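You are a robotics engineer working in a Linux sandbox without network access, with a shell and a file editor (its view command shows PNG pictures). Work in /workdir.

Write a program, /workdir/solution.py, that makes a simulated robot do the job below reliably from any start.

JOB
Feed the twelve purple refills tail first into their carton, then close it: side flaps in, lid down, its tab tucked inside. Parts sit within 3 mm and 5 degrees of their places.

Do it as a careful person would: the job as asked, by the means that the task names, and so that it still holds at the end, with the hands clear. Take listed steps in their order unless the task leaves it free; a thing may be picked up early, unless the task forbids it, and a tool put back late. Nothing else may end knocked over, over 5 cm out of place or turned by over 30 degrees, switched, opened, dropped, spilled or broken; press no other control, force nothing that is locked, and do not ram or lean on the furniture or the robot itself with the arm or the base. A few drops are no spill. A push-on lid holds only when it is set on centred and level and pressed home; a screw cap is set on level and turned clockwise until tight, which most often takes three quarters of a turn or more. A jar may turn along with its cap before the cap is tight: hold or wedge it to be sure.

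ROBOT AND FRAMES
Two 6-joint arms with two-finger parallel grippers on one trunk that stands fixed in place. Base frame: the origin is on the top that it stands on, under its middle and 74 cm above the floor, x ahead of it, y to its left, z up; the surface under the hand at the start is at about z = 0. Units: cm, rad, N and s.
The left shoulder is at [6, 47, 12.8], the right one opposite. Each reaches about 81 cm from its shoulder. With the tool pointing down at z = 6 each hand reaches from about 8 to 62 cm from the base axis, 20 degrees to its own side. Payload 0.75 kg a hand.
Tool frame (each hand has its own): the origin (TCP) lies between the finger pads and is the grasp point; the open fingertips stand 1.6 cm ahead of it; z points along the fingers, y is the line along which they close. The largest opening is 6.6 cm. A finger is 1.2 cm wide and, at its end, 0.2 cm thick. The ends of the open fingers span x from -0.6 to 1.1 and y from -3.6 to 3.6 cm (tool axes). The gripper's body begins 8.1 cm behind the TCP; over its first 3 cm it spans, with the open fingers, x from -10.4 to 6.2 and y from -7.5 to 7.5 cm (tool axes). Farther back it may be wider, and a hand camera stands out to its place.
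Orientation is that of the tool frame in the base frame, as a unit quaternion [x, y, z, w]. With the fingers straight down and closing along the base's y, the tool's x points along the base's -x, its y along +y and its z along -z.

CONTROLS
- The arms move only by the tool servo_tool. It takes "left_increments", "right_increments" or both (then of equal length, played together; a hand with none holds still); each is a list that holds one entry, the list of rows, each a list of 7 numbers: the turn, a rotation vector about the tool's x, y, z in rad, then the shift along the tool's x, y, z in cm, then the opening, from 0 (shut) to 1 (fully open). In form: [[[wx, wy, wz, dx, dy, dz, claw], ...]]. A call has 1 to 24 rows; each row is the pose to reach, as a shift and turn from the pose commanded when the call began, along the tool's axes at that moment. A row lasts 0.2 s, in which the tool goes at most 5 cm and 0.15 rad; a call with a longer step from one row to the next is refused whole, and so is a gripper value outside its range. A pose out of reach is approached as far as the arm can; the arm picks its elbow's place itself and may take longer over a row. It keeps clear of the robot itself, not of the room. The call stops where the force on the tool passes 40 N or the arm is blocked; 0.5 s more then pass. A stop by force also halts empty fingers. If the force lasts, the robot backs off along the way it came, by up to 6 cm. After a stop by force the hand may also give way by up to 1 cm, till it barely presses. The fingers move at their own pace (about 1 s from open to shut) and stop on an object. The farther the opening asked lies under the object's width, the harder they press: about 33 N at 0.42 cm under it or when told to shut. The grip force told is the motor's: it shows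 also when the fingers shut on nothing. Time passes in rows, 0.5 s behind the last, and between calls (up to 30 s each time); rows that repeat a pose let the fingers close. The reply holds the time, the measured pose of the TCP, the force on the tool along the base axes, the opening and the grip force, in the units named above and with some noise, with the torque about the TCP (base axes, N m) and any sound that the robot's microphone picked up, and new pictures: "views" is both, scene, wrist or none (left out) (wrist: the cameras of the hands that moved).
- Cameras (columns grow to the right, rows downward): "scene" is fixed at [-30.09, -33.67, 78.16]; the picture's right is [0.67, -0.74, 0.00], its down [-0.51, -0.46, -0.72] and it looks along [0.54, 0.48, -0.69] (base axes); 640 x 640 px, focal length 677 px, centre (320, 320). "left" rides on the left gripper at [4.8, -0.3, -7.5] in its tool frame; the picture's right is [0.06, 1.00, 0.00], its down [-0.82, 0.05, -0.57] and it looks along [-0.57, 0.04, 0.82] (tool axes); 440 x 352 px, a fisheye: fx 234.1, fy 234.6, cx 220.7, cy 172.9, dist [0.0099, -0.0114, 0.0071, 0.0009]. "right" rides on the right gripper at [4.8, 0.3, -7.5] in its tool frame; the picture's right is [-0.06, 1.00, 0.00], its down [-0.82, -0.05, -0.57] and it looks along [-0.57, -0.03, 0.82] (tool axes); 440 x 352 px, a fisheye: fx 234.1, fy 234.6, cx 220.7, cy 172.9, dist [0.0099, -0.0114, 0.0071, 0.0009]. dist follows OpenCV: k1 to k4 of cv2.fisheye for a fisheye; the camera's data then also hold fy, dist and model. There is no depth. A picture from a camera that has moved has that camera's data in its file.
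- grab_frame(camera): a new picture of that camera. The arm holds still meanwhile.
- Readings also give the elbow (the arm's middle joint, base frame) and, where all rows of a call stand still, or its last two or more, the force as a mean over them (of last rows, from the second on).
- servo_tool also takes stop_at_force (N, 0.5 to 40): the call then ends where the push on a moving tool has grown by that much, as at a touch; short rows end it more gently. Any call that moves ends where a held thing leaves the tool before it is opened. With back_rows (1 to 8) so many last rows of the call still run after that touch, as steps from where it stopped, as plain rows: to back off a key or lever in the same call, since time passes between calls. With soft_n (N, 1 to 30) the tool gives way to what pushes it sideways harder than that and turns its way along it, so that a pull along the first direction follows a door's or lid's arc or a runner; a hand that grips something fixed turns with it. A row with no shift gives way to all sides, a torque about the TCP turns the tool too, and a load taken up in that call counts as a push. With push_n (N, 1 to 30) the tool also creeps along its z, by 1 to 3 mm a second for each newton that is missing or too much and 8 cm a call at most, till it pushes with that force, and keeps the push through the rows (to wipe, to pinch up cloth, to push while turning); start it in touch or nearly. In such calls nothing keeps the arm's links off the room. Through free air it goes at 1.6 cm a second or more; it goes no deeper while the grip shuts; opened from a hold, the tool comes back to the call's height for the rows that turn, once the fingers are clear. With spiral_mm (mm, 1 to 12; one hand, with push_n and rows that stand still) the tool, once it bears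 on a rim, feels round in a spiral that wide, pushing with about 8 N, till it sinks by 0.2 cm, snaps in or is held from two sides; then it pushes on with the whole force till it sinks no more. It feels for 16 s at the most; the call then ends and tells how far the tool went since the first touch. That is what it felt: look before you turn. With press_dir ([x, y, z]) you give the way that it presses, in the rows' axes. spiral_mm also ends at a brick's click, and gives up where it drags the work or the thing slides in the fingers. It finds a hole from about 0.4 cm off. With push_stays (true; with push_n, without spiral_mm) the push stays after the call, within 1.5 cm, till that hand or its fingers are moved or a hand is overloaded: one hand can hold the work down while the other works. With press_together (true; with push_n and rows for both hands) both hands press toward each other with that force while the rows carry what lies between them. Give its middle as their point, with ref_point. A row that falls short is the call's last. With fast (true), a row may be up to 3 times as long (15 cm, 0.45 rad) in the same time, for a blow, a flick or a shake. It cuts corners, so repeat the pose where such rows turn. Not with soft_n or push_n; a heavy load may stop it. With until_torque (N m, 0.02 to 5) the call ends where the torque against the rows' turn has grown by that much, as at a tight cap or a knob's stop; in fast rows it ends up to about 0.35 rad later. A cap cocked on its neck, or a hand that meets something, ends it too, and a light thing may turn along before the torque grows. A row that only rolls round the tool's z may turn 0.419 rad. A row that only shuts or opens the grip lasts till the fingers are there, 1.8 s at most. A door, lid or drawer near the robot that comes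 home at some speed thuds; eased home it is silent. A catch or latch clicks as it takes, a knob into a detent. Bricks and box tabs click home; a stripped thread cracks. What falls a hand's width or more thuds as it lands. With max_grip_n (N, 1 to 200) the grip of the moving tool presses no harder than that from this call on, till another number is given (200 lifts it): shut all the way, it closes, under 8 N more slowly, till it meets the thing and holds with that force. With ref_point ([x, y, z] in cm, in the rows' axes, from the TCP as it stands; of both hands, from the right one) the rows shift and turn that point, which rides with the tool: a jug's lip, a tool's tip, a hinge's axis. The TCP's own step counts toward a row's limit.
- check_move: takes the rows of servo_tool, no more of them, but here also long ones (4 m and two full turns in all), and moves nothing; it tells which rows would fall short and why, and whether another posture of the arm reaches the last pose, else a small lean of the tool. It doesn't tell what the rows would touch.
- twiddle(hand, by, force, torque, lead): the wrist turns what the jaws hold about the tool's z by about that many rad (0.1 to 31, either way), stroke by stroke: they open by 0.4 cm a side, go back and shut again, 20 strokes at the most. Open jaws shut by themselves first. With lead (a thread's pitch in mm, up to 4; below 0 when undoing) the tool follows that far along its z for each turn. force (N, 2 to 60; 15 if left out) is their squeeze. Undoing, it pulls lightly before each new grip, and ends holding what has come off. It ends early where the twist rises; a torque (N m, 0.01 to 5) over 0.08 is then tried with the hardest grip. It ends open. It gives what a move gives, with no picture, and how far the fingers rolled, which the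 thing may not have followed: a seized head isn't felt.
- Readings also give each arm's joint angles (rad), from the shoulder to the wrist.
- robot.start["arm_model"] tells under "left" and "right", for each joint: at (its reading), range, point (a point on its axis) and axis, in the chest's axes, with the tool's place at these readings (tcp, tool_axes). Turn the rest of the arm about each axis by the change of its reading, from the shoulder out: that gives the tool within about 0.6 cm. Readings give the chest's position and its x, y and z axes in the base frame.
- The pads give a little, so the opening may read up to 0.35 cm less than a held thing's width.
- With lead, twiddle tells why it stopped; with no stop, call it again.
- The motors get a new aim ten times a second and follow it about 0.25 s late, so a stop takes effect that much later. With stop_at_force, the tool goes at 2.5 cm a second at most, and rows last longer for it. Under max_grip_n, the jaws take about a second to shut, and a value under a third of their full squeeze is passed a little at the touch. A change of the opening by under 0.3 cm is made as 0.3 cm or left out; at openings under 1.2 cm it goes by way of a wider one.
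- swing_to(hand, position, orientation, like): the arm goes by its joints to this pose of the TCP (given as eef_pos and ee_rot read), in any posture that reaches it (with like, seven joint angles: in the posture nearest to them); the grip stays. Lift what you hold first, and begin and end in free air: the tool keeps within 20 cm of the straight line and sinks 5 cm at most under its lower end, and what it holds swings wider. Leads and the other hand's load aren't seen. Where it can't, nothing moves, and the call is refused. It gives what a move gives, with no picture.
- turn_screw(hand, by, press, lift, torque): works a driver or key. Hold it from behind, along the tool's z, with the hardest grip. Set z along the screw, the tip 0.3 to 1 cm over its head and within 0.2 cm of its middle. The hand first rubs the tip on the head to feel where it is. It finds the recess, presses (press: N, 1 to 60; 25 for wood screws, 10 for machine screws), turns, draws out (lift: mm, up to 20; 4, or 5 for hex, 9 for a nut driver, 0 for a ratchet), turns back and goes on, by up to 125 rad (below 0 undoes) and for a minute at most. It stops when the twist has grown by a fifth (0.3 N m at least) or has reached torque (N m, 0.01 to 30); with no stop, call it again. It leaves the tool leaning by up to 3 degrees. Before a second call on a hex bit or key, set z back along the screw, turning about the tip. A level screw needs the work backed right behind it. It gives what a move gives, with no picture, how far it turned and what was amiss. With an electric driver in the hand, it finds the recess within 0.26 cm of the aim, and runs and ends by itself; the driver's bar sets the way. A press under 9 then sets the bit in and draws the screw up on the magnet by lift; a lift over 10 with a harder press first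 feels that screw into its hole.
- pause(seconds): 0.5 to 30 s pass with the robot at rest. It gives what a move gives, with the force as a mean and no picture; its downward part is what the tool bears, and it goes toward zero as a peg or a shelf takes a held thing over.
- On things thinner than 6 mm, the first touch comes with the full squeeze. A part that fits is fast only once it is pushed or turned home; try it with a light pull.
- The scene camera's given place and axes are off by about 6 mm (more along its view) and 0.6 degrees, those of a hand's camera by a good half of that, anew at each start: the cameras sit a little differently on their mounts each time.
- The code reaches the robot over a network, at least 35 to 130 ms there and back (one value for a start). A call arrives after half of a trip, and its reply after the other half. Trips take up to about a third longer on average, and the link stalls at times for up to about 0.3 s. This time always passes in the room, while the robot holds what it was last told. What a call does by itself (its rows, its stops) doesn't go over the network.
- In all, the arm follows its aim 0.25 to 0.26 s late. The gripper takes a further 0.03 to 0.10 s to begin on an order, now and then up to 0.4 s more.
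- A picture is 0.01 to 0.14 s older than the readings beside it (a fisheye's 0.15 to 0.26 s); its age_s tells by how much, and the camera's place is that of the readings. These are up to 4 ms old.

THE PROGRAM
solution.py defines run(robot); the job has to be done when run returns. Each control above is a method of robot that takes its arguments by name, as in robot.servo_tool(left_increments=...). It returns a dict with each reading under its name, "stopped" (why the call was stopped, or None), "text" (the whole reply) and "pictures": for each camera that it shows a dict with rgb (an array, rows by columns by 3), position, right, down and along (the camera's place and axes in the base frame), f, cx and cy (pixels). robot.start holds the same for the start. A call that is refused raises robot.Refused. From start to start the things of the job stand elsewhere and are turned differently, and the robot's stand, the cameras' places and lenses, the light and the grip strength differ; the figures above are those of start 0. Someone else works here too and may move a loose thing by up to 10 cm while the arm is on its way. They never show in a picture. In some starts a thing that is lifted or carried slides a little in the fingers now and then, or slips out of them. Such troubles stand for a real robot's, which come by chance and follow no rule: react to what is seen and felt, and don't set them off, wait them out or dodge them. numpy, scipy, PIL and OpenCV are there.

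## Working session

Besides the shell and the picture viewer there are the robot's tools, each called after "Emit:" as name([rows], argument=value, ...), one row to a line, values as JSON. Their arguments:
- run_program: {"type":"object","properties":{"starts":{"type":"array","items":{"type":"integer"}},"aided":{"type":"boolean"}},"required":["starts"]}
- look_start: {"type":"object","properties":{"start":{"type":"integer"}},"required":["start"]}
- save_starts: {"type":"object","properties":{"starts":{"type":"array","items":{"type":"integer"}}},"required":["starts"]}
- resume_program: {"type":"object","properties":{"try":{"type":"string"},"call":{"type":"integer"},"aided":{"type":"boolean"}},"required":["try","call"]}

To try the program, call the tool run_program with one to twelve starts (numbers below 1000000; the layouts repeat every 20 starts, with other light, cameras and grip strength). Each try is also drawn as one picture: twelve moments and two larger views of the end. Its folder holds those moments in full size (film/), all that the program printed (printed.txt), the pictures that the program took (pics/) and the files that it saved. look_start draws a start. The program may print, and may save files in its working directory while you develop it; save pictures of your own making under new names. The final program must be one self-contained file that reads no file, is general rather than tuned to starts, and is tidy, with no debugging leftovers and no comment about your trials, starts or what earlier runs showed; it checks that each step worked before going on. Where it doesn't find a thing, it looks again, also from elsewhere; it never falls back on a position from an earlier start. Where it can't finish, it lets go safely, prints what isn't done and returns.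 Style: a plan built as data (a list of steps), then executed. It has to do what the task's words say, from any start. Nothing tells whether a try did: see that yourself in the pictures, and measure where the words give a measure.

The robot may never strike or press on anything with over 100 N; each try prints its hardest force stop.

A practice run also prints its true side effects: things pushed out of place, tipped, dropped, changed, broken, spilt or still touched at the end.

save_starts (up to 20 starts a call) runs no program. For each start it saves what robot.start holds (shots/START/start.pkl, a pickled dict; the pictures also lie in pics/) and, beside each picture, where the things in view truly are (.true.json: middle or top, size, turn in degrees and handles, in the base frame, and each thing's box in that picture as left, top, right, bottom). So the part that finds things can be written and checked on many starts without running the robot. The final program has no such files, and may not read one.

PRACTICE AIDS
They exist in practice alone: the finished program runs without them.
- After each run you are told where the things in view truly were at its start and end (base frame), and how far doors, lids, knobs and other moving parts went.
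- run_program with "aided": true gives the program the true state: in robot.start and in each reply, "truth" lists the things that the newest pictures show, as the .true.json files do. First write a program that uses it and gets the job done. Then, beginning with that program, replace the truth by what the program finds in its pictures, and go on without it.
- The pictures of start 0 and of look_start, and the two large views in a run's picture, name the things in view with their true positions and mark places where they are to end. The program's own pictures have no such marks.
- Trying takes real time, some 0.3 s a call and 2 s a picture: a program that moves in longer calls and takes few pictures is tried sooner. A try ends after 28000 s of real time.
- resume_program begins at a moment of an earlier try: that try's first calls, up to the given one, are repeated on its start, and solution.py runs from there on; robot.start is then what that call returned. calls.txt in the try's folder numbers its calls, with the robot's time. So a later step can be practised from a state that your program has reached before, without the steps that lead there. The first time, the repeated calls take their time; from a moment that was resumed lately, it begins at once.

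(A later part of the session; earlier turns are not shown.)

```bash
cd /workdir && cat src/c_arm.py src/d_job.py
```

```text
# ---------------------------------------------------------------- the arms

OPENING = 6.6
# A finger's outline as its hand's camera sees it, wide open, in the tool frame.
FINGER = np.array([[1.852, 5.299, -3.171], [0.858, 3.332, 1.637], [-0.105, 3.286, 1.532], [-2.067, 3.772, -4.5]])
TIP = np.array([-0.1, 0, 1.55])            # the lowest corner of the shut fingers
POSTURE = [0.8, -0.4, 0, 2.0, 0.5, 0.9, 2.3]
DEAD_BAND = np.array([4, 8, 5.5, 3.5, 3.5, 3.5]) * 1e-3   # rad that a joint trails its aim by friction
SAG = 1.0                  # by which a hand hangs under its aim


class Trouble(Exception):
    """A step could not be done."""


class Dropped(Trouble):
    """The refill has left the fingers."""


def fit_fingers(given, brightness):
    """A hand camera laid onto the outline of its open fingers, and the share of the worse one that matches."""
    points, tangents = [], []
    for side in (1, -1):
        corners = FINGER * [1, side, 1]
        for i, (first, last, count) in enumerate([(0.05, 0.92, 14), (0.25, 0.75, 5), (0.04, 0.95, 24)]):
            edge = corners[i + 1] - corners[i]
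            points += [corners[i] + t * edge for t in np.linspace(first, last, count)]
            tangents += [side * unit(edge)] * count
    points, tangents = np.array(points), np.array(tangents)
    stiffness = np.diag(1 / np.array([0.9, 0.9, 1.2, 0.0105, 0.0105, 0.0105]) ** 2)
    strain = np.zeros(6)
    for reach in (20, 12, 6, 3, 2):
        camera = given.nudged(strain)
        uv, n, _ = camera.normals(points, tangents)
        offset, rise = steepest_rise(np.sqrt(brightness), uv, n, reach)
        good = rise > 0.3 * np.median(rise)
        step, rest = robust_step(camera.slopes(points[good], n[good]), offset[good],
                                 max(0.5, reach / 5), stiffness, strain)
        strain = strain + step
    good[good] = abs(rest) < 0.7
    return given.nudged(strain), good.reshape(2, -1).mean(1).min()


def past_fingers(mount, width):
    """1 where a hand's camera sees past its own fingers, else 0."""
    height, breadth = mount.rgb.shape[:2]
    free = np.ones((height, breadth), np.uint8)
    for side, far in ((1, breadth + 50), (-1, -50)):
        a, b, c, d = (FINGER - [0, (OPENING - width) / 2, 0]) * [1, side, 1]
        uv = mount.project([a, (a + b) / 2, b, c, d, d + 0.45 * (d - c)])
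        corners = np.vstack([[far, uv[0, 1] - 12], uv[0] - [0, 10], uv[1:],
                             [uv[-1, 0], height + 50], [far, height + 50]])
        cv2.fillPoly(free, [np.round(corners).astype(np.int32)], 0)
    return cv2.erode(free, np.ones((9, 9), np.uint8)).astype(np.float32)


class Offsets:
    """How far a hand truly is from its readings (a shift and a turn, base frame).

    This is a smooth function of the hand's pose, learnt from all its pictures as a Gaussian
    process. The board may drift meanwhile; its age counts how far it may have done so.
    """

    SPREAD = np.diag(np.array([1.2, 1.2, 1.2, 0.05, 0.05, 0.05]) ** 2)
    DRIFT = np.diag(np.array([0.01, 0.01, 0, 0, 0, 0.0002]) ** 2)

    def __init__(self):
        self.seen, self.firmness, self.pull = np.zeros((0, 13)), [], []
        self.weights, self.gain = np.zeros(0), np.zeros((0, 0))

    @staticmethod
    def key(p, R, age):
        return np.r_[p / 40, R.ravel() / 1.8, age][None]

    def kernel(self, a, b):
        d = cdist(a[:, :12], b[:, :12])
        smooth = 1 + np.exp(-d * d / 2) + 0.003 * np.exp(-3 * d)
        return np.kron(smooth, self.SPREAD) + np.kron(np.minimum.outer(a[:, 12], b[:, 12]), self.DRIFT)

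    def mean(self, key):
        return self.kernel(key, self.seen) @ self.weights

    def doubt(self, key):
        k = self.kernel(key, self.seen)
        return self.kernel(key, key) - k @ self.gain @ k.T

    def learn(self, key, offset, firmness):
        """Takes in the offset that a picture gave when weighed against what was known."""
        self.pull.append(firmness @ offset + np.linalg.solve(self.doubt(key), offset - self.mean(key)))
        self.firmness.append(firmness)
        self.seen = np.vstack([self.seen, key])
        firm = block_diag(*self.firmness)
        inverse = np.linalg.inv(np.eye(len(firm)) + firm @ self.kernel(self.seen, self.seen))
        self.weights, self.gain = inverse @ np.concatenate(self.pull), inverse @ firm


class Arm:
    """One arm, steered in the board's frame. Its camera tells how far the readings are off."""

    def __init__(self, cell, name):
        self.cell, self.name = cell, name
        self.side = 1 if name == "left" else -1
        start = cell.robot.start
        self.model = {key: np.array(value) for key, value in start["arm_model"][name].items()}
        camera, (p, R) = Camera(start["pictures"][name]), self.reading()
        self.given = self.mount = camera.at(R.T @ (camera.p - p), R.T @ camera.R)
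        self.brightest = blurred(camera.rgb).mean(2)
        self.offsets = Offsets()
        self.aim, self.slack, self.opening = self.reading(), np.zeros(6), OPENING
        self.meant = None          # where the last move led, had nothing held the tool back
        self.load = None

    def reading(self):
        state = self.cell.state
        return (np.array(state[self.name + "_eef_pos"], float),
                Rotation.from_quat(state[self.name + "_ee_rot"]).as_matrix())

    def width(self):
        return self.cell.state[self.name + "_grip_width"]

    def joints(self):
        return np.array(self.cell.state[self.name + "_joint angles"], float)

    def pose(self):
        """Where the tool truly is on the board."""
        p, R = self.reading()
        offset = self.offsets.mean(Offsets.key(p, R, self.cell.age))
        return self.cell.axes.T @ (p + offset[:3] - self.cell.origin), self.cell.axes.T @ turn(offset[3:]) @ R

    def as_read(self, p, R):
        """What the readings are where the tool truly is at this pose on the board."""
        true = read = self.cell.origin + self.cell.axes @ p, self.cell.axes @ R
        for _ in range(3):
            offset = self.offsets.mean(Offsets.key(*read, self.cell.age))
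            read = true[0] - offset[:3], turn(-offset[3:]) @ true[1]
        return read

    def tilted(self, tilt, roll=0.0):
        """Fingers closing along x, leaning by tilt toward this arm, their ends swung to +x by roll."""
        s, c = np.sin(np.radians(tilt)), np.cos(np.radians(tilt))
        return turn([0, -np.radians(roll), 0]) @ axes([0, -self.side * s, -c], [0, -self.side * c, s])

    def jacobian(self, joints):
        model, R, t, lines = self.model, np.eye(3), np.zeros(3), []
        for axis, point, angle in zip(model["axis"], model["point"], joints - model["at"]):
            lines.append((R @ axis, R @ point + t))
            step = turn(axis * angle)
            t, R = t + R @ (point - step @ point), R @ step
        tcp = R @ model["tcp"] + t
        return np.array([np.r_[np.cross(a, tcp - o), a] for a, o in lines if a.any()]).T

    def aims(self, start, way, speed, least=1):
        """Aims that lead the tool from start (as read) along the way, each joint's friction allowed for."""
        joints = self.joints()
        driven = self.model["axis"].any(1)
        p, R = start
        lead, lead_turn, slack = self.aim[0] - p, self.aim[1] @ R.T, self.slack
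        for goal, goal_R in (self.as_read(*pose) for pose in way):
            step = np.r_[goal - p, turn_of(goal_R @ R.T)]
            count = max(least, int(max(np.linalg.norm(step[:3]) / speed, np.linalg.norm(step[3:]) / 0.1)) + 1)
            for _ in range(count):
                p, R = p + step[:3] / count, turn(step[3:] / count) @ R
                J = self.jacobian(joints)
                change = np.linalg.lstsq(J, step / count, rcond=1e-4)[0]
                joints[driven] += change
                slack = np.where(abs(change) * count > 0.001, DEAD_BAND * np.sign(change), slack)
                extra = J @ (slack - self.slack)
                yield p + lead + extra[:3], turn(extra[3:]) @ lead_turn @ R, slack

    def play(self, aims, openings=None, **options):
        """Sends the aims, with an opening in cm for each; False where card sliding off a finger cut that short."""
        steps = list(zip(aims, openings or [self.opening] * len(aims)))
        for i in range(0, len(steps), 24):
            p0, R0 = self.aim
            part = steps[i:i + 24]
            rows = [np.r_[turn_of(R0.T @ R), R0.T @ (p - p0), opening / OPENING].tolist() for (p, R, _), opening in part]
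            stopped = self.cell.call("servo_tool", **{self.name + "_increments": [rows]}, **options)["stopped"]
            (p, R, self.slack), self.opening = part[-1]
            self.aim = self.reading() if stopped else (p, R)
            if stopped:
                self.meant = self.pose()
                if "held thing" not in stopped:
                    raise Trouble(stopped)
                if self.load is not None:
                    raise Dropped("the refill has slipped out")
                arm = self.cell.arms["left" if "left hand" in stopped else "right"]
                arm.aim = p, R = arm.reading()
                arm.play([(p + [0, 0, SAG], R, arm.slack)] * 2)
                return False
        return True

    def move(self, *way, speed=2.5, opening=None, **options):
        """Goes through the poses (position, axes) at speed cm a row."""
        if opening is not None:
            self.opening = opening
        aims = list(self.aims(self.reading(), way, speed))
        self.meant = way[-1]
        if not self.play(aims + aims[-1:], **options):
            self.move(way[-1], speed=speed)

    def glide(self, pose, opening=0.0, pressing=False, **options):
        """Goes slowly to the pose, the opening in step. A pressing tool does not make up for its lag."""
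        aims = list(self.aims(self.as_read(*self.meant) if pressing else self.reading(), [pose], 1.0, 6))
        openings = np.linspace(self.opening, opening, len(aims) + 1)[1:].tolist()
        self.meant = pose
        if not self.play(aims + aims[-1:], openings + [opening], **options):
            self.move(pose, speed=0.5)

    def miss(self, pose):
        """How far the tool is from the pose, in cm, a turn counted at 15 cm from it."""
        p, R = self.pose()
        return max(np.linalg.norm(p - pose[0]), 15 * np.linalg.norm(turn_of(pose[1] @ R.T)))

    def settle(self, pose, within=0.12, tries=3):
        for _ in range(tries):
            if self.miss(pose) < within:
                break
            self.move(pose, speed=1.5)
        self.meant = pose

    def creep(self, point, goal):
        """Edges a point of the tool frame to an x and y by shoulder and elbow, which slip least."""
        for _ in range(16):
            p, R = self.pose()
            gap = goal - (p + R @ point)[:2]
            if abs(gap).max() < 0.07:
                break
            J = self.jacobian(self.joints())[:, [0, 2]]
            motion = self.cell.axes.T @ (J[:3] + np.cross(J[3:].T, self.reading()[1] @ point).T)
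            change = np.linalg.solve(motion[:2], gap)
            change = np.where(abs(change) > 0.001, np.clip(change, -0.003, 0.003), 0)
            slack = self.slack.copy()
            slack[[0, 2]] = np.where(change, DEAD_BAND[[0, 2]] * np.sign(change), slack[[0, 2]])
            step = J @ (change + 0.3 * (slack - self.slack)[[0, 2]])
            self.play([(self.aim[0] + step[:3], turn(step[3:]) @ self.aim[1], slack)] * 2)

    def grip(self, opening, rows=4, **options):
        self.opening = opening
        self.play([(*self.aim, self.slack)] * rows, **options)

    def swing(self, pose):
        p, R = self.as_read(*pose)
        self.cell.call("swing_to", hand=self.name, position=p.tolist(), like=POSTURE,
                       orientation=Rotation.from_matrix(R).as_quat().tolist())
        self.cell.call("pause", seconds=1)
        self.aim, self.slack = (p, R), np.zeros(6)

    def calibrate(self):
        """Finds how the camera sits on the hand. Only the fingers stay dark in all pictures."""
        self.brightest = np.maximum(self.brightest, blurred(self.camera().rgb).mean(2))
        self.mount, match = fit_fingers(self.given, self.brightest)
        if match < 0.7:
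            raise Trouble(f"the {self.name} hand's camera does not make out its fingers")

    def camera(self):
        """A new picture, placed on the board by the readings."""
        p, R = self.pose()
        return Camera(self.cell.picture(self.name)).at(p + R @ self.mount.p, R @ self.mount.R)

    def locate(self):
        """Corrects the readings by a picture of the board; returns the camera, or None."""
        cell, guess = self.cell, self.camera()
        p, R = self.reading()
        key, free = Offsets.key(p, R, cell.age), past_fingers(self.mount, self.width())
        to_nudge = np.kron(np.eye(2), cell.axes.T)
        to_nudge[:3, 3:] = cell.axes.T @ np.cross(np.eye(3), R @ self.mount.p).T
        doubt = to_nudge @ self.offsets.doubt(key) @ to_nudge.T
        span = min(9, int(np.degrees(3 * np.sqrt(doubt.diagonal()[3:].max()))))
        start = aim(guess, cell.slots, free, span) if span > 1 else guess
        camera, match, firmness = fit_board(start, cell.slots, free, guess, EDGE_NOISE ** 2 * np.linalg.inv(doubt))
        if match < 0.6:
            return None
        true_R = cell.axes @ camera.R @ self.mount.R.T
        offset = np.r_[cell.origin + cell.axes @ camera.p - true_R @ self.mount.p - p, turn_of(true_R @ R.T)]
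        self.offsets.learn(key, offset, to_nudge.T @ firmness @ to_nudge / EDGE_NOISE ** 2)
        cell.age += 1
        return camera

    def look(self):
        """Like locate, for places where the hand must not go on unless it has seen the board."""
        camera = self.locate() or self.locate()
        if camera is None:
            raise Trouble(f"the {self.name} hand's camera does not find the board")
        return camera


class Cell:
    """The robot, its newest readings and what is known of the board."""

    def __init__(self, robot):
        self.robot, self.state = robot, dict(robot.start)
        self.origin, self.axes, self.view = np.zeros(3), np.eye(3), None
        self.slots, self.age = list(SLOTS), 0
        self.arms = {name: Arm(self, name) for name in ("left", "right")}

    def call(self, control, **arguments):
        reply = getattr(self.robot, control)(**arguments)
        self.state.update(reply)
        return reply

    def picture(self, camera):
        return self.call("grab_frame", camera=camera)["pictures"][camera]

    def survey(self):
        """A new scene picture placed in the board's frame, which follows the board where that has moved."""
        camera, known = Camera(self.picture("scene")), self.view
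        view = find_board(camera, self.slots, known)
        if view is None:
            return known and camera.at(known.p, known.R)
        ends = np.array([[0, 22, 6], [0, -22, 6]])
        moved = known is not None and abs(view.project(ends) - known.project(ends)).max() > 2.5
< truncated lines 313-372 >
...   # degrees by which a refill is set down leaning toward the hinge


class Load:
    """A refill that hangs by its head in an arm's fingers: its tail and its axis in the tool frame."""

    def __init__(self, arm, slot):
        self.arm, self.slot = arm, slot
        p, R = arm.pose()
        self.tail = R.T @ (np.array([*slot, SLOT_FOOT]) - p) * [1, 0, 1]
        self.up = unit(R[2] * [1, 0, 1])

    def where(self):
        p, R = self.arm.pose()
        return p + R @ self.tail, R @ self.up

    def pose(self, tail, lean=0.0):
        R = turn([0, np.radians(lean), 0]) @ axes([0, 0, 1], [0, 1, 0]) @ axes(self.up, self.arm.tilted(STEEP)[1]).T
        return np.asarray(tail, float) - R @ self.tail, R

    def bring(self, goal, within, tries, speed, lean=0.0):
        for _ in range(tries):
            tail, up = self.where()
            if (abs(tail - goal) < within).all() and abs(up[:2] - [np.radians(lean), 0]).max() < 0.011:
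                break
            self.arm.move(self.pose(goal, lean), speed=speed)

    def inspect(self, view):
        """Checks in a scene picture that the refill is there and hangs as it was taken."""
        tail, up = self.where()
        angle = swing_of(view, tail + LENGTH * up, up)
        if angle is None and self.arm.width() < 0.08:
            raise Dropped("the fingers hold no refill")
        if angle is not None and abs(angle) > np.radians(3.5):
            swung = turn(self.arm.pose()[1][0] * [0, angle, 0])
            self.tail, self.up = swung @ self.tail, swung @ self.up
            raise Trouble("the refill has swung in the fingers")


def pick(arm):
    """Draws the outermost refill on the arm's side out of its rack."""
    slot = next((slot for slot in arm.cell.slots if slot[1] * arm.side > 0), None)
    if slot is None:
        raise Trouble("no refill is left in the racks on this side")
    x, y = slot[0], abs(slot[1])
    over, head = steep(arm, x, y + 0.6, 22.3), steep(arm, x, y + 0.6, GRASP)
    arm.move(steep(arm, x, y, 26), over, opening=2.6)
    arm.cell.survey()
    arm.look()
    arm.settle(over, 0.3, 1)
    arm.move(head, speed=1.2)
    arm.settle(head, 0.15, 2)
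    arm.look()
    arm.grip(0, 5)
    arm.load = Load(arm, slot)
    arm.cell.slots.remove(slot)
    p, R = arm.pose()
    arm.move((p + [0, 0, 6], R), speed=1.2)


def enter(load, x, y):
    """Carries the refill over the flap, and dips its tail into the mouth at x and y."""
    arm = load.arm
    here = load.where()[0]
    arm.move(load.pose([*here[:2], CARRY]))
    arm.move(load.pose([x, np.clip(here[1], -7, 7), CARRY]), load.pose([x, y, CARRY]))
    arm.move(load.pose([x, y, RIM + 1.4]), speed=1)
    view = arm.cell.survey()
    arm.look()
    load.inspect(view)
    load.bring([x, y, RIM + 0.8], [0.15, 0.2, 0.6], 6, 1)
    arm.move(load.pose([x, y, RIM - 1.8]), speed=0.5)
    if load.where()[0][2] > RIM - 1.1:
        arm.move(load.pose(load.where()[0] - [0, 0, 0.8]), speed=0.5)
    if load.where()[0][2] > RIM - 1.0:
        raise Trouble("the refill's tail has caught at the mouth")


def lower(load, x, y, height):
    """Slides the refill down in front of the others, and sets its tail over x and y."""
    arm = load.arm
    mouth, low, out = load.where()[0][0], max(x - 0.4, -2.1), np.sign(y)
    middle = mouth + (low - mouth) * (0.5 if low < mouth else 0.3)
    arm.move(load.pose([mouth, 0.9 * out, 17]), load.pose([middle, 1.05 * out, 14], 0.5),
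             load.pose([low, 1.1 * out, 8], 1.3), load.pose([low, 1.1 * out, height + 0.9], LEAN), speed=0.8)
    arm.locate()
    load.bring([max(x - 0.25, -2.1), 1.1 * out, height], [0.25, 0.2, 0.3], 3, 0.4, LEAN)
    if load.where()[0][2] > height + 1:
        raise Trouble("the refill does not slide down")
    arm.creep(load.tail, [x, y])


def let_go(arm, tight):
    """Opens a little and draws off. A refill that a tight place holds up is taken again and pushed down."""
    arm.load = None
    arm.grip(0.8)
    p, R = arm.pose()
    if tight:
        arm.grip(0)
        arm.move((p - [0, 0, 0.9], R), speed=0.5)
        arm.grip(0.8)
    arm.move((p + [0, 0, 2.5], R), speed=1)
    arm.move(steep(arm, 0.3, 0, 26), opening=5.3)
    arm.locate()
    arm.move(steep(arm, 0, 12, 27))


def feed(cell, attempt, hand, mouth, place, height):
    """One refill from its rack to its place, which is in the row across from the hand."""
    arm = cell.arms[hand]
    for other in cell.arms.values():
        if other is not arm and abs(other.pose()[0][1]) < 22:
            park(other)
    try:
        if arm.load is None:
            pick(arm)
        enter(arm.load, max(mouth - 0.3 * attempt, -1.8), -0.6 * arm.side)
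    except Dropped:
        cell.slots.insert(0, arm.load.slot)
        arm.load = None
        raise
    with suppress(Dropped):        # from here on, it can only fall into the carton
        lower(arm.load, place, -1.22 * arm.side, height)
    let_go(arm, tight=place < -1.9)


# ---------------------------------------------------------------- the closure

PINCH = 4.45               # the opening that stands the tab upright under the lid


def fingertip(arm, R, x, y, height, opening):
    """The pose that has the front finger's lowest corner at x and y, and that high over the rim."""
    across = R[:, 1] * np.sign(R[0, 1])
    return np.array([x, y * arm.side, RIM + height]) + across * opening / 2 - R @ TIP, R


def flat(arm, x, y, height, opening=0.0, twist=10):
    """Fingers that come from the side, twisted so that the back one is the higher."""
    return fingertip(arm, arm.tilted(FLAT) @ turn([0, 0, np.radians(twist) * arm.side]), x, y, height, opening)


def astride(arm, x, height, opening, roll):
    """Fingers astride the lid, rolled so that the back one reaches down to the carton's wall."""
    return fingertip(arm, arm.tilted(STEEP, -roll), x, 0, height, opening)


def stand_by(arm):
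    arm.move((np.array([0, 14 * arm.side, 27]), arm.tilted(FLAT)), opening=OPENING)


def view_from_above(arm):
    arm.move(steep(arm, 0, -1, 27), opening=OPENING)
    return arm.look()


def fold_flap(cell, attempt, hand, x, opening, twist):
    """Sweeps the flap on the hand's side inward with the front finger, which stays on it."""
    arm = cell.arms[hand]
    stand_by(arm)
    cell.survey()
    arm.look()
    arm.move(flat(arm, -3, 6, 2, OPENING, twist))
    arm.locate()
    outside, under, bent, down = (flat(arm, x, y, height, opening, twist)
                                  for y, height in ((5.2, 0.55), (3.6, 0.6), (2.3, 1.3), (1.4, 0.55)))
    arm.move(outside, opening=opening)
    arm.locate()
    arm.settle(outside)
    arm.move(under, bent, speed=0.5)
    arm.move(down, speed=0.5)
    arm.locate()
    arm.settle(down)
    if np.linalg.norm(arm.pose()[0] - down[0]) > 0.7:
        raise Trouble("the finger has not got onto the flap")


def meet_lid(arm):
    """Comes from behind the half-shut lid and leans on it."""
    arm.move(flat(arm, 1.9, 4, 3.4), opening=0)
    arm.move(flat(arm, 1.7, 1.2, 3.3))
    arm.settle(flat(arm, 1.7, 1.2, 3.3))
    arm.glide(flat(arm, 0.1, 1.2, 2.3), pressing=True)


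def lid_under(arm):
    """The angle, in degrees, of a lid that leans against the arm's fingertips."""
    p, R = arm.pose()
    x, _, z = p + R @ TIP
    return np.degrees(np.arctan2(z - RIM - 0.33, 2.65 - x))


def press_lid(arm, depth):
    """Presses until the lid lies flat, and takes the hand away."""
    for extra in (0, 0.5, 1):
        arm.glide(flat(arm, -1.2, 1.2, depth - extra), pressing=True)
        if lid_under(arm) < 1.8:
            break
    arm.glide(flat(arm, -1.2, 1.2, 3), pressing=True)
    stand_by(arm)


def lower_lid(cell, attempt):
    """The left hand's back finger draws the lid over the flaps; the right hand then presses it flat."""
    left, right = cell.arms.values()
    for x, opening, twist in ((-0.6, 4.0, 20), (-0.7, 3.0, 24), (-0.9, 2.1, 24)):
        left.glide(flat(left, x, 1.4, 0.55, opening, twist), opening)
    right.move(flat(right, -0.9, 2.8, 0.9), speed=0.5)
    right.move(flat(right, -0.9, 5, 1.5), speed=1)
    meet_lid(right)
    left.move(flat(left, -0.9, 3, 0.8, 2.8, 24), opening=2.8, speed=0.5)
    left.move(flat(left, -1.2, 5.5, 1.2, 2.8, 24), speed=1)
    right.glide(flat(right, -0.7, 1.2, 1.4), pressing=True)
    press_lid(right, 0.1)
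    left.move(steep(left, 0, 7, 27))
    camera = view_from_above(left)
    if lid_angle(camera) > 62 or flap_shows(camera, 1) or flap_shows(camera, -1):
        raise Trouble("the lid does not lie over both flaps")


def hold_lid(arm, height):
    """Holds the lid ajar under the fingertips."""
    arm.move(flat(arm, -3, 6, 3.4, OPENING), opening=OPENING)
    arm.locate()
    meet_lid(arm)
    arm.glide(flat(arm, -0.8, 1.2, height), pressing=True)
    arm.locate()
    arm.settle(flat(arm, -0.8, 1.2, height))


def pinch_tab(arm, holder, overlap):
    """Squeezes gently from the tab's edge to the back wall, while the holder lets the crease rise.

    The front finger reaches down past a straight tab's edge by overlap, so that its pad takes it.
    """
    above = astride(arm, -3.65, 3.8, OPENING, 15)
    arm.move((above[0] + [0, 4 * arm.side, 0.6], above[1]))
    arm.locate()
    arm.move(above)
    arm.locate()
    arm.settle(above)
    lid = np.radians(lid_under(holder))
    height = np.clip(LID * np.sin(lid) + TAB * np.sin(lid - 0.21) - overlap, 0.5, 1.3)
    beside = astride(arm, -3.55, height, OPENING, 15)
    arm.move(beside, speed=0.8)
    arm.locate()
    arm.settle(beside)
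    arm.glide(astride(arm, -2.85, height - 0.15, 5.4, 15), 5.4, pressing=True, max_grip_n=5)
    arm.glide(astride(arm, -2.3, 0.6, PINCH, 13), PINCH, pressing=True)
    for _ in range(4):
        if arm.width() > PINCH + 0.3 and lid_under(holder) < 28:
            p, R = holder.pose()
            holder.move((p + [0, 0, 0.3], R), speed=0.3)
            arm.grip(PINCH, 6)
    if arm.width() > PINCH + 0.3:
        raise Trouble("the tab does not fold")
    arm.glide(astride(arm, -2.1, 0.35, PINCH, 11), PINCH, max_grip_n=1.5)


def sink_tab(arm, pincher):
    """Lowers the lid until the pinched tab has entered behind the front wall; the pinch then lets go."""
    if lid_under(arm) > 31:
        raise Trouble("the lid stands too high to be pressed")
    arm.glide(flat(arm, -1.0, 1.2, 0.3))
    if lid_under(arm) > 14:
        pincher.grip(PINCH + 0.32)
        arm.glide(flat(arm, -1.0, 1.2, 0), pressing=True)
    if lid_under(arm) > 16:
        raise Trouble("the lid does not go down")
    pincher.glide(astride(pincher, -2.5, 1.5, 5.4, 12), 5.4, pressing=True)
    pincher.move(steep(pincher, 0, 4, 26), opening=OPENING, max_grip_n=200)


def tuck_tab(cell, attempt):
    """The right hand holds the lid ajar, the left pinches the tab under, and the right presses both home."""
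    left, right = cell.arms.values()
    height, overlap = (1.4, 0.5) if attempt % 4 == 0 else (1.5, 0.9)     # a tab that was bent before hangs lower
    tucked = attempt > 0 and lid_angle(view_from_above(left)) < 10
    left.move(steep(left, 0, 12, 28), opening=OPENING)
    cell.survey()
    hold_lid(right, height)
    if not tucked:
        pinch_tab(left, right, overlap)
        sink_tab(right, left)
    press_lid(right, -0.3)
    cell.call("pause", seconds=2)
    if lid_angle(view_from_above(left)) > 4:
        raise Trouble("the lid does not stay down, so its tab is not home")


def clear_hands(cell, attempt):
    for arm in cell.arms.values():
        park(arm)


# ---------------------------------------------------------------- the plan

Step = namedtuple("Step", "words action arguments tries")

# The carton fills from the hinge forward, the two rows taking turns to go first.
# Each refill: the hand, the x at which it enters, the x of its tail, and the height it is let go at.
REFILLS = [(("left", "right", "right", "left")[n % 4], min(-0.2, 0.22 - 0.17 * n),
            min(1.0, 1.15 - 0.59 * (n // 2) - 0.2 * (n % 2)), 5.6 if n < 4 else 5.1) for n in range(12)]

PLAN = [
    Step("find the board", find_work, (), 4),
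    Step("bring the hands over the racks", take_posture, (), 3),
    Step("sight the carton with the left hand", learn_offsets, ("left",), 3),
    Step("sight the carton with the right hand", learn_offsets, ("right",), 3),
    *(Step(f"feed refill {n + 1}", feed, refill, 5) for n, refill in enumerate(REFILLS)),
    Step("fold in the right flap", fold_flap, ("right", -0.9, 0.0, 10), 3),
    Step("fold in the left flap", fold_flap, ("left", -0.6, OPENING, 16), 3),
    Step("bring the lid down", lower_lid, (), 1),
    Step("tuck in the tab", tuck_tab, (), 8),
    Step("clear the hands", clear_hands, (), 2),
]


def withdraw(arm):
    """Lifts the hand straight up, clear of the work; an empty hand first loosens its fingers."""
    p, R = arm.pose()
    if arm.load is None:
        arm.grip(min(OPENING, arm.width() + 1), max_grip_n=200)
        lifted = p + [0, 0, max(0.0, 27 - p[2])]
        arm.move((lifted, R), (lifted + [0, 5 * arm.side * (abs(p[1]) < 10), 0], R), speed=1)
    else:
        arm.move((p + [0, 0, max(0.0, CARRY - arm.load.where()[0][2])], R), speed=1)


def put_back(arm):
    """Stands the refill in hand in its rack again. The fingers open only once its tail is in the slot."""
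    load = arm.load
    here, (x, y) = load.where()[0], load.slot
    arm.move(*(load.pose([*spot, CARRY]) for spot in ((-1, here[1]), (-1, 7 * arm.side), (x, y))))
    for dx, dy in ((0, 0), (0, 0.3), (0, -0.3), (0.2, 0), (-0.2, 0), (0, 0.6), (0, -0.6)):
        arm.move(load.pose([x + dx, y + dy, RACK + 3]), speed=1.2)
        arm.locate()
        load.bring([x + dx, y + dy, RACK + 0.7], [0.1, 0.12, 0.4], 6, 0.6)
        arm.move(load.pose([x + dx, y + dy, RACK - 1.5]), speed=0.4)
        if load.where()[0][2] < RACK - 0.8:
            arm.move(load.pose([x, y, SLOT_FOOT + 0.5]), speed=0.5)
            arm.load = None
            break
    withdraw(arm)


def carry_out(cell, step):
    """Tries a step until it has worked; False where it never does."""
    for attempt in range(step.tries):
        try:
            step.action(cell, attempt, *step.arguments)
            return True
        except (Trouble, cell.robot.Refused) as trouble:
            print(f"{step.words}: {trouble}")
        for arm in reversed(cell.arms.values()):
            if arm.name in step.arguments or not step.arguments:
                with suppress(Trouble, cell.robot.Refused):
                    withdraw(arm)
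    return False


def run(robot):
    cell = Cell(robot)
    for number, step in enumerate(PLAN):
        if not carry_out(cell, step):
            for arm in cell.arms.values():
                with suppress(Trouble, robot.Refused):
                    withdraw(arm)
                    if arm.load is not None:
                        put_back(arm)
            print("Not done:", "; ".join(left.words for left in PLAN[number:]))
            return
    print("Done: twelve refills are in the carton, and it is closed.")
```

```bash
cd /workdir && sed -n 305,320p src/c_arm.py; sed -n 1,62p src/d_job.py; for f in y_up y_watch y_fine e83 e89 e91; do echo "=== $f"; cat src/$f.py; done
```

```text
    def survey(self):
        """A new scene picture placed in the board's frame, which follows the board where that has moved."""
        camera, known = Camera(self.picture("scene")), self.view
        view = find_board(camera, self.slots, known)
        if view is None:
            return known and camera.at(known.p, known.R)
        ends = np.array([[0, 22, 6], [0, -22, 6]])
        moved = known is not None and abs(view.project(ends) - known.project(ends)).max() > 2.5
        if known is None or moved:
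            self.view, (self.origin, self.axes) = view, board_frame(camera, view)
        if moved:
            self.age += 2500
            raise Trouble("the board has moved")
        return view


# ---------------------------------------------------------------- getting ready

STEEP, FLAT = 40, 68       # degrees by which the fingers lean from straight down


def steep(arm, x, y, z):
    """A pose with y counted toward the arm's own side."""
    return np.array([x, y * arm.side, z], float), arm.tilted(STEEP)


def park(arm):
    arm.move(steep(arm, 0, 25, 29), opening=OPENING)


def find_work(cell, attempt):
    if cell.survey() is None:
        for arm in cell.arms.values():
            arm.move((np.array([30 - 6 * attempt, arm.side * (26 + 6 * attempt), 36]), arm.pose()[1]))
        raise Trouble("the board is not in view")


def take_posture(cell, attempt):
    """Brings each hand over its own racks, in the posture in which it works."""
    for arm in cell.arms.values():
        p, R = arm.pose()
        arm.move((np.array([8, arm.side * max(22, abs(p[1])), 33]), R))
    for arm in cell.arms.values():
        view = steep(arm, 0, 20 - 3 * attempt, 30 + attempt)
        arm.swing(view)
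        arm.calibrate()
        arm.locate()
        arm.settle(view, 0.3)
        arm.look()
    for arm in cell.arms.values():
        park(arm)


def learn_offsets(cell, attempt, hand):
    """Looks at the board from where the hand will let a refill go, and from where it will hold one up."""
    arm = cell.arms[hand]
    arm.move(steep(arm, 0, 10, 29), steep(arm, -1, -1, 27))
    arm.look()
    arm.move(steep(arm, -1, -1, 38.5))
    arm.look()
    park(arm)


# ---------------------------------------------------------------- the refills

GRASP = 18.0               # the height at which a refill is taken from its rack
CARRY = 22.8               # the height at which a refill's tail travels
LEAN = 2.1                 # degrees by which a refill is set down leaning toward the hinge


class Load:
    """A refill that hangs by its head in an arm's fingers: its tail and its axis in the tool frame."""

    def __init__(self, arm, slot):
        self.arm, self.slot = arm, slot
        p, R = arm.pose()
=== y_up

def rods():
    T=[(*(np.array(t['centre'])-D.O),t['tilt'],(t['yaw']+90)%180-90) for t in D.truth if t['name']=='purple ink refill']
    return sorted([r for r in T if abs(r[1])<4],key=lambda r:-r[0])
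def pivot():
    for t in D.truth:
        if t['name'].endswith('lid'): return 'c%+.0f%+.0f'%tuple(10*(np.array(t['pivot'])-D.O-[2.1,0,0])[:2])
    return 'c?'
def leans():
    S=rods()
    return pivot()+' '+' '.join('%d'%round(10*r[0]) for r in S)+' L'+''.join('%d'%min(9,abs(90-r[3])) for r in S)+' y'+''.join('%d'%max(0,round(abs(r[1])*10-10)) for r in S)+' tw'+''.join('%+d'%np.clip(r[4],-9,9) for r in S)
def peek(arm,tag,wait=1.0):
    if wait: arm.cell.call('pause',seconds=wait)
    cam=arm.camera(); log('ob',D.n,tag,leans()); return cam
def angles():
    d={t['name'][18:]:t for t in D.truth if 'now' in t}
    return ' '.join('%s%.0f'%(k[:3],v['now']) for k,v in sorted(d.items()))
def watch(arm,tag):
    arm.cell.picture('scene'); S=rods()
    log('ob',D.n,arm.name[0],tag,tips(arm),angles(),pivot(),'L'+''.join('%d'%min(9,abs(90-r[3])) for r in S))
=== y_watch

_m=Arm.move
def move(self,*a,**k):
    _m(self,*a,**k)
    if self.pose()[0][2]<23.5 and sys._getframe(1).f_code.co_name!='settle' and WATCH in D.step: watch(self,sys._getframe(1).f_code.co_name)
Arm.move=move
def glide(self,*a,**k):
    ok=_glide(self,*a,**k)
    if WATCH in D.step: watch(self,'g '+sys._getframe(1).f_code.co_name)
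    return ok
Arm.glide=glide
def grip(self,*a,**k):
    ok=_grip(self,*a,**k)
    if WATCH in D.step: watch(self,'grip')
    return ok
Arm.grip=grip
Arm.settle=_settle
def carry_out(cell,step,_c=carry_out):
    if 'tuck' in step.words: state_of(cell,PLAN.index(step)+D.first)
    return _c(cell,step)
D.trace=False
=== y_fine

def tip_of(self,finger=0):
    p,R=self.pose(); return p+R@TIP+R[:,1]*np.sign(R[0,1])*finger*self.width()/2
def stepped(self,change,slack):
    step=self.jacobian(self.joints())@(change+slack-self.slack)
    return self.aim[0]+step[:3],turn(step[3:])@self.aim[1],slack
def relax(self):
    self.play([self.stepped(np.zeros(6),np.clip(self.slack,-.2*DEAD_BAND,.2*DEAD_BAND))])
def nudge(self,dx=0,dz=0,opening=None,pace=.2,**options):
    J=self.jacobian(self.joints())[:,:2]
    motion=self.cell.axes.T@(J[:3]+np.cross(J[3:].T,self.reading()[1]@TIP).T)
    change=np.r_[dx/motion[0,0],dz/motion[2,1],0,0,0,0]
    count=int(max(abs(dx),abs(dz))/pace)+1; slack=np.where(change,.8*DEAD_BAND*np.sign(change),self.slack)
    if opening is not None: self.opening=opening
    before=self.tip(); r0=self.reading()
    ok=self.play([self.stepped(change*min(1,(i+1)/count),slack) for i in range(count+1)],**options)
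    self.meant=self.pose()
    log('nudge',D.n,self.name[0],'%.2f %.2f'%(dx,dz),self.tip()-before)
    return ok
def trim(self,x=None,h=None,finger=0,within=.08,tries=3):
    for _ in range(tries):
        tip=self.tip(finger); gap=[0 if x is None else x-tip[0],0 if h is None else RIM+h-tip[2]]
        gap=np.where(np.abs(gap)>within,gap,0)
        if not gap.any(): break
        self.nudge(*gap)
Arm.tip,Arm.stepped,Arm.relax,Arm.nudge,Arm.trim=tip_of,stepped,relax,nudge,trim
=== e83
GRASP=19.5
def pick(arm):
    slot = next((slot for slot in arm.cell.slots if slot[1] * arm.side > 0), None)
    x, y = slot[0], abs(slot[1])
    over, head = steep(arm, x, y + 0.7, 22.3), steep(arm, x, y + 0.7, GRASP)
    arm.move(steep(arm, x, y, 26), over, opening=2.6)
    arm.cell.survey()
    arm.look()
    arm.settle(over, 0.3, 1)
    arm.move(head, speed=1.2)
    arm.settle(head, 0.15, 2)
    arm.look()
    arm.grip(0, 5)
    arm.load = Load(arm, slot)
    p, R = arm.pose()
    arm.load.depth = SLOT_FOOT+LENGTH-(p+R@TIP)[2]
    arm.cell.slots.remove(slot)
    arm.move((p + [0, 0, 6], R), speed=1.2)
def led(arm,pose):
    p,R=arm.as_read(*pose); lead=np.mean(arm.leads[-5:],0)
    return p+lead[:3],turn(lead[3:])@R
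Goal=namedtuple('Goal','x y z lean')
INWARD=1.0
def posed(load,tail,lean):
    R=turn([-load.arm.side*np.radians(INWARD),0,0])@load.pose(tail,lean)[1]
    return np.asarray(tail,float)-R@load.tail,R
def way(load,g):
    arm=load.arm; out=-arm.side
    goal=np.array([g.x+BIAS[arm.name],g.y*out+BIASY[arm.name],g.z]); room=np.clip(g.x+1.85,.1,.8)
    return goal,lambda t,u,back=0:posed(load,goal+[-room*t-back,-out*(.55*u+back),4.5*u],g.lean)
def error(load,g):
    goal,at=way(load,g); return load.where()[0]-goal,np.degrees(turn_of(load.arm.pose()[1]@at(0,0)[1].T))
def stroke(load,g,prev,learn=True):
    arm=load.arm; goal,at=way(load,g); slack=DEAD_BAND*[-1,1,1,1,-1,-1]
    rows=[]
    if prev is not None:
        was=way(load,prev)[1]; rows=[was(0,0,.35),was(.2,.3,.35),was(.7,.7,.25)]
        a,b=was(1,1,.2)[0],at(1,1)[0]; k=2+int(abs(a-b)[1]/.25)
        rows+=[(a+(b-a)*(i+1)/k,at(1,1)[1]) for i in range(k)]+[at(1,1)]*2
    rows+=[at(t,t) for t in (.8,.6,.4,.25,.1,0,0,0)]
    arm.play([(*led(arm,r),slack) for r in rows])
    p,R=arm.reading(); lead=np.r_[arm.aim[0]-p,turn_of(arm.aim[1]@R.T)]
    arm.leads.append(lead)
    log('lead',D.step[12:],arm.name[0],lead[:3],np.degrees(lead[3:]))
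def note(load,g,tag):
    arm=load.arm; arm.locate(); dump('stroke %s'%D.step[12:]); tail,up=load.where(); e,off=error(load,g)
    log('ob',D.n,'  held',leans(),'  ',tag,'e',e,off,'mid',(tail+9*up)[:2])
def lower(load,n):
    arm=load.arm; out=-arm.side; mouth=load.where()[0]; g=goal_of(n,load); prev=None
    first=not hasattr(arm,'leads'); trial=Goal(-.6,1.0,4,0)
    top=way(load,trial if first else g)[1](1,1); end=top[0]+top[1]@load.tail
    for z in (15,11):
        arm.move(load.pose([*(end+(mouth-end)*(z-end[2])/12)[:2],z],0),speed=1)
    arm.move(top,speed=1)
    if first:
        p,R=arm.reading(); arm.leads=[np.r_[arm.aim[0]-p,turn_of(arm.aim[1]@R.T)]]
        for i in range(3): stroke(load,trial,prev); arm.leads=arm.leads[i==0:]; prev=trial
        arm.locate()
    for i in range(12):
        stroke(load,g,prev); prev=g
        for look in (0,1):
            e,off=error(load,g)
            bad=max(abs(e[1])/.15,abs(e[2])/.2,abs(off).max()/.6,abs(off[1])/.25,abs(e[0])/.08)
            good=bad<1+.1*i
            if look or not (good or i==0): break
            note(load,g,'go%d'%i)
        log('all',D.step[12:],arm.name[0],i,e,off)
        if good: break
def _lg(arm, tight):
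    load=arm.load; arm.load = None; before=arm.pose()
    arm.grip(0.4,5)
    p, R = arm.pose(); log('all','   opened',p-before[0],np.degrees(turn_of(R@before[1].T)),arm.width(),'tip',p+R@TIP,'depth %.2f'%load.depth)
    arm.move((p + [0, 0, 1.6], R), speed=.4)
    arm.move(steep(arm, -.3, 0, 24),speed=1)
    arm.move(steep(arm, -.3, 0, 26.5),opening=5.3)
    keep(arm,arm.locate() or arm.camera(),'fill'); log('ob',D.n,D.step[12:],leans())
    arm.move(steep(arm, 0, 12, 27))
_let_go=_lg
def feed(cell, attempt, hand, n):
    arm = cell.arms[hand]; other,=[a for a in cell.arms.values() if a is not arm]
    if abs(other.pose()[0][1]) < 22: park(other)
    if arm.load is None: pick(arm)
    enter(arm.load, np.clip(XS[n]-.8,-1.75,-.3), -0.9 * arm.side)
    lower(arm.load, n)
    let_go(arm, False)
BIAS={'left':-.02,'right':.07}; BIASY={'left':.06,'right':-.06}
XS=[1.63-.652*(k//2)+.13*(-1)**k for k in range(12)]
def goal_of(n,load):
    top=18-load.depth   # from the tail to the fingertip
    return Goal(XS[n],1.55,(20.6 if n<1 else 20.4 if n>9 else 20.1)-top,0.0)
PLAN[4:16]=[Step(f"feed refill {n + 1}", feed, (('left','right')[n%2], n), 2) for n in range(12)]
def put_back(arm): pass
def rods():
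    T=[(*(np.array(t['centre'])-D.O),t['tilt']) for t in D.truth if t['name']=='purple ink refill']
    return sorted([r for r in T if abs(r[1])<4],key=lambda r:-r[0])
def pivot():
    for t in D.truth:
        if t['name'].endswith('lid'): return 'c%+.0f%+.0f'%tuple(10*(np.array(t['pivot'])-D.O-[2.1,0,0])[:2])
    return 'c?'
def leans():
    S=rods()
    return pivot()+' '+' | '.join(' '.join('%.1f:%.0f%s'%(r[0],abs(r[1])*10-10,'' if r[3]==90 else '/%d'%abs(90-r[3])) for r in S if r[1]*s>0) for s in (-1,1))
D.trace=False
def carry_out(cell,step,_c=carry_out):
    if step.words in('look',): state_of(cell,PLAN.index(step)+D.first)
    return _c(cell,step)
fill_only()
=== e89

def peek(arm,tag,wait=1.0):
    if wait: arm.cell.call('pause',seconds=wait)
    cam=arm.camera(); log('ob',D.n,tag,leans()); return cam
def nail(arm,x,z,tilt=32):
    R=arm.tilted(tilt)
    return np.array([x,-.1*arm.side,z])-R@TIP,R
def tipof(arm):
    p,R=arm.pose(); return p+R@TIP
def stroke(arm,x0,goal,z=19.2):
    arm.move(nail(arm,x0+.3,20.6),opening=0,speed=1); arm.locate()
    arm.move(nail(arm,x0,20.1),speed=.5); arm.settle(nail(arm,x0,20.1))
    arm.move(nail(arm,x0,z),speed=.25)
    a=tipof(arm); way=[a]
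    for k in range(8):
        gap=goal-tipof(arm)[0]
        if gap>-.1: break
        p,R=arm.pose(); arm.move((p+[max(gap,-.7),0,a[2]-.15-tipof(arm)[2]],R),speed=.12); way.append(tipof(arm))
    peek(arm,'pushed %s'%' '.join('%.2f'%w[0] for w in way),0)
    p,R=arm.pose(); arm.move((p+[0,0,1.0],R),speed=.2); peek(arm,'up %s'%tipof(arm))
def comb(cell,attempt):
    arm=cell.arms['left']
    arm.move(steep(arm,0,4,28),nail(arm,0,24),opening=4); arm.locate(); peek(arm,'begin')
    for a,b in ((-.25,-1.25),(.25,-.62),(.72,-.03)): stroke(arm,a,b)
    arm.move(nail(arm,0,23)); arm.move(steep(arm,-.5,.5,24.5),opening=5.3); keep(arm,peek(arm,'out'),'fill')
    arm.move(steep(arm,0,4,28),steep(arm,0,12,27)); state_of(cell,17)
PLAN[16:]=[Step('comb',comb,(),1)]
=== e91
WATCH='nothing'
def fold_flap(cell, attempt, hand, x, opening, twist, low):
    arm = cell.arms[hand]
    stand_by(arm)
    cell.survey()
    arm.look()
    arm.move(flat(arm, -3, 6, 2, OPENING, twist))
    arm.locate()
    outside, under, bent, down = (flat(arm, x, y, height, opening, twist)
                                  for y, height in ((5.2, 0.7), (3.6, 0.7), (2.3, 1.3), (1.5, 0.9)))
    arm.move(outside, opening=opening)
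    arm.locate()
    arm.settle(outside)
    arm.move(under, bent, speed=0.5)
    arm.move(down, speed=0.5); arm.relax()
    arm.locate(); watch(arm,'down')
    arm.trim(None,low,-1,tries=1); arm.relax(); watch(arm,'trim')
def lid_under(arm):
    x,_,z=arm.tip(1); x,z=2.08-x,z-RIM-.1
    return np.degrees(np.arctan2(z,x)-np.arcsin(min(1,.2/np.hypot(x,z))))
def lower_lid(cell, attempt):
    left, right = cell.arms.values()
    for x, h, opening, twist in ((-0.6, .45, 4.0, 20), (-0.75, .42, 3.0, 26), (-0.85, .35, 2.5, 30), (-0.9, .3, 1.95, 30)):
        left.glide(flat(left, x, 1.4, h, opening, twist), opening); watch(left,'draw %.0f'%lid_under(left))
    left.relax()
    right.nudge(dz=1.0,pace=.7); watch(right,'unpin')
    right.move(flat(right, -1.0, 2.8, 0.6,0,18),flat(right, -1.0, 5, 1.0,0,18), speed=0.5); watch(right,'out')
    right.move(flat(right, -1, 5, 3.6),flat(right, -0.6, 1.6, 3.6),speed=1); right.relax(); right.locate()
    right.trim(-.6,None,within=.2); right.relax(); watch(right,'over')
    right.trim(None,2.5,tries=1); right.relax(); watch(right,'on')
    left.nudge(dz=.7,pace=.7); watch(left,'unpin')
    left.move(flat(left, -1.0, 3, .7, 1.95, 30), flat(left, -1.0, 5.5, 1.2, 1.95, 30), speed=0.5); watch(left,'off')
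    right.trim(None,1.3,tries=1); right.relax(); watch(right,'on %.0f'%lid_under(right))
    left.move(steep(left, 0, 7, 27))
PLAN[17:]=[Step("fold in the right flap", fold_flap, ("right", -0.9, 0.0, 18, -.15), 1),
    Step("fold in the left flap", fold_flap, ("left", -0.6, OPENING, 16, .45), 1),
    Step("bring the lid down", lower_lid, (), 1),Step('tuck',lambda c,a:None,(),1)]
```

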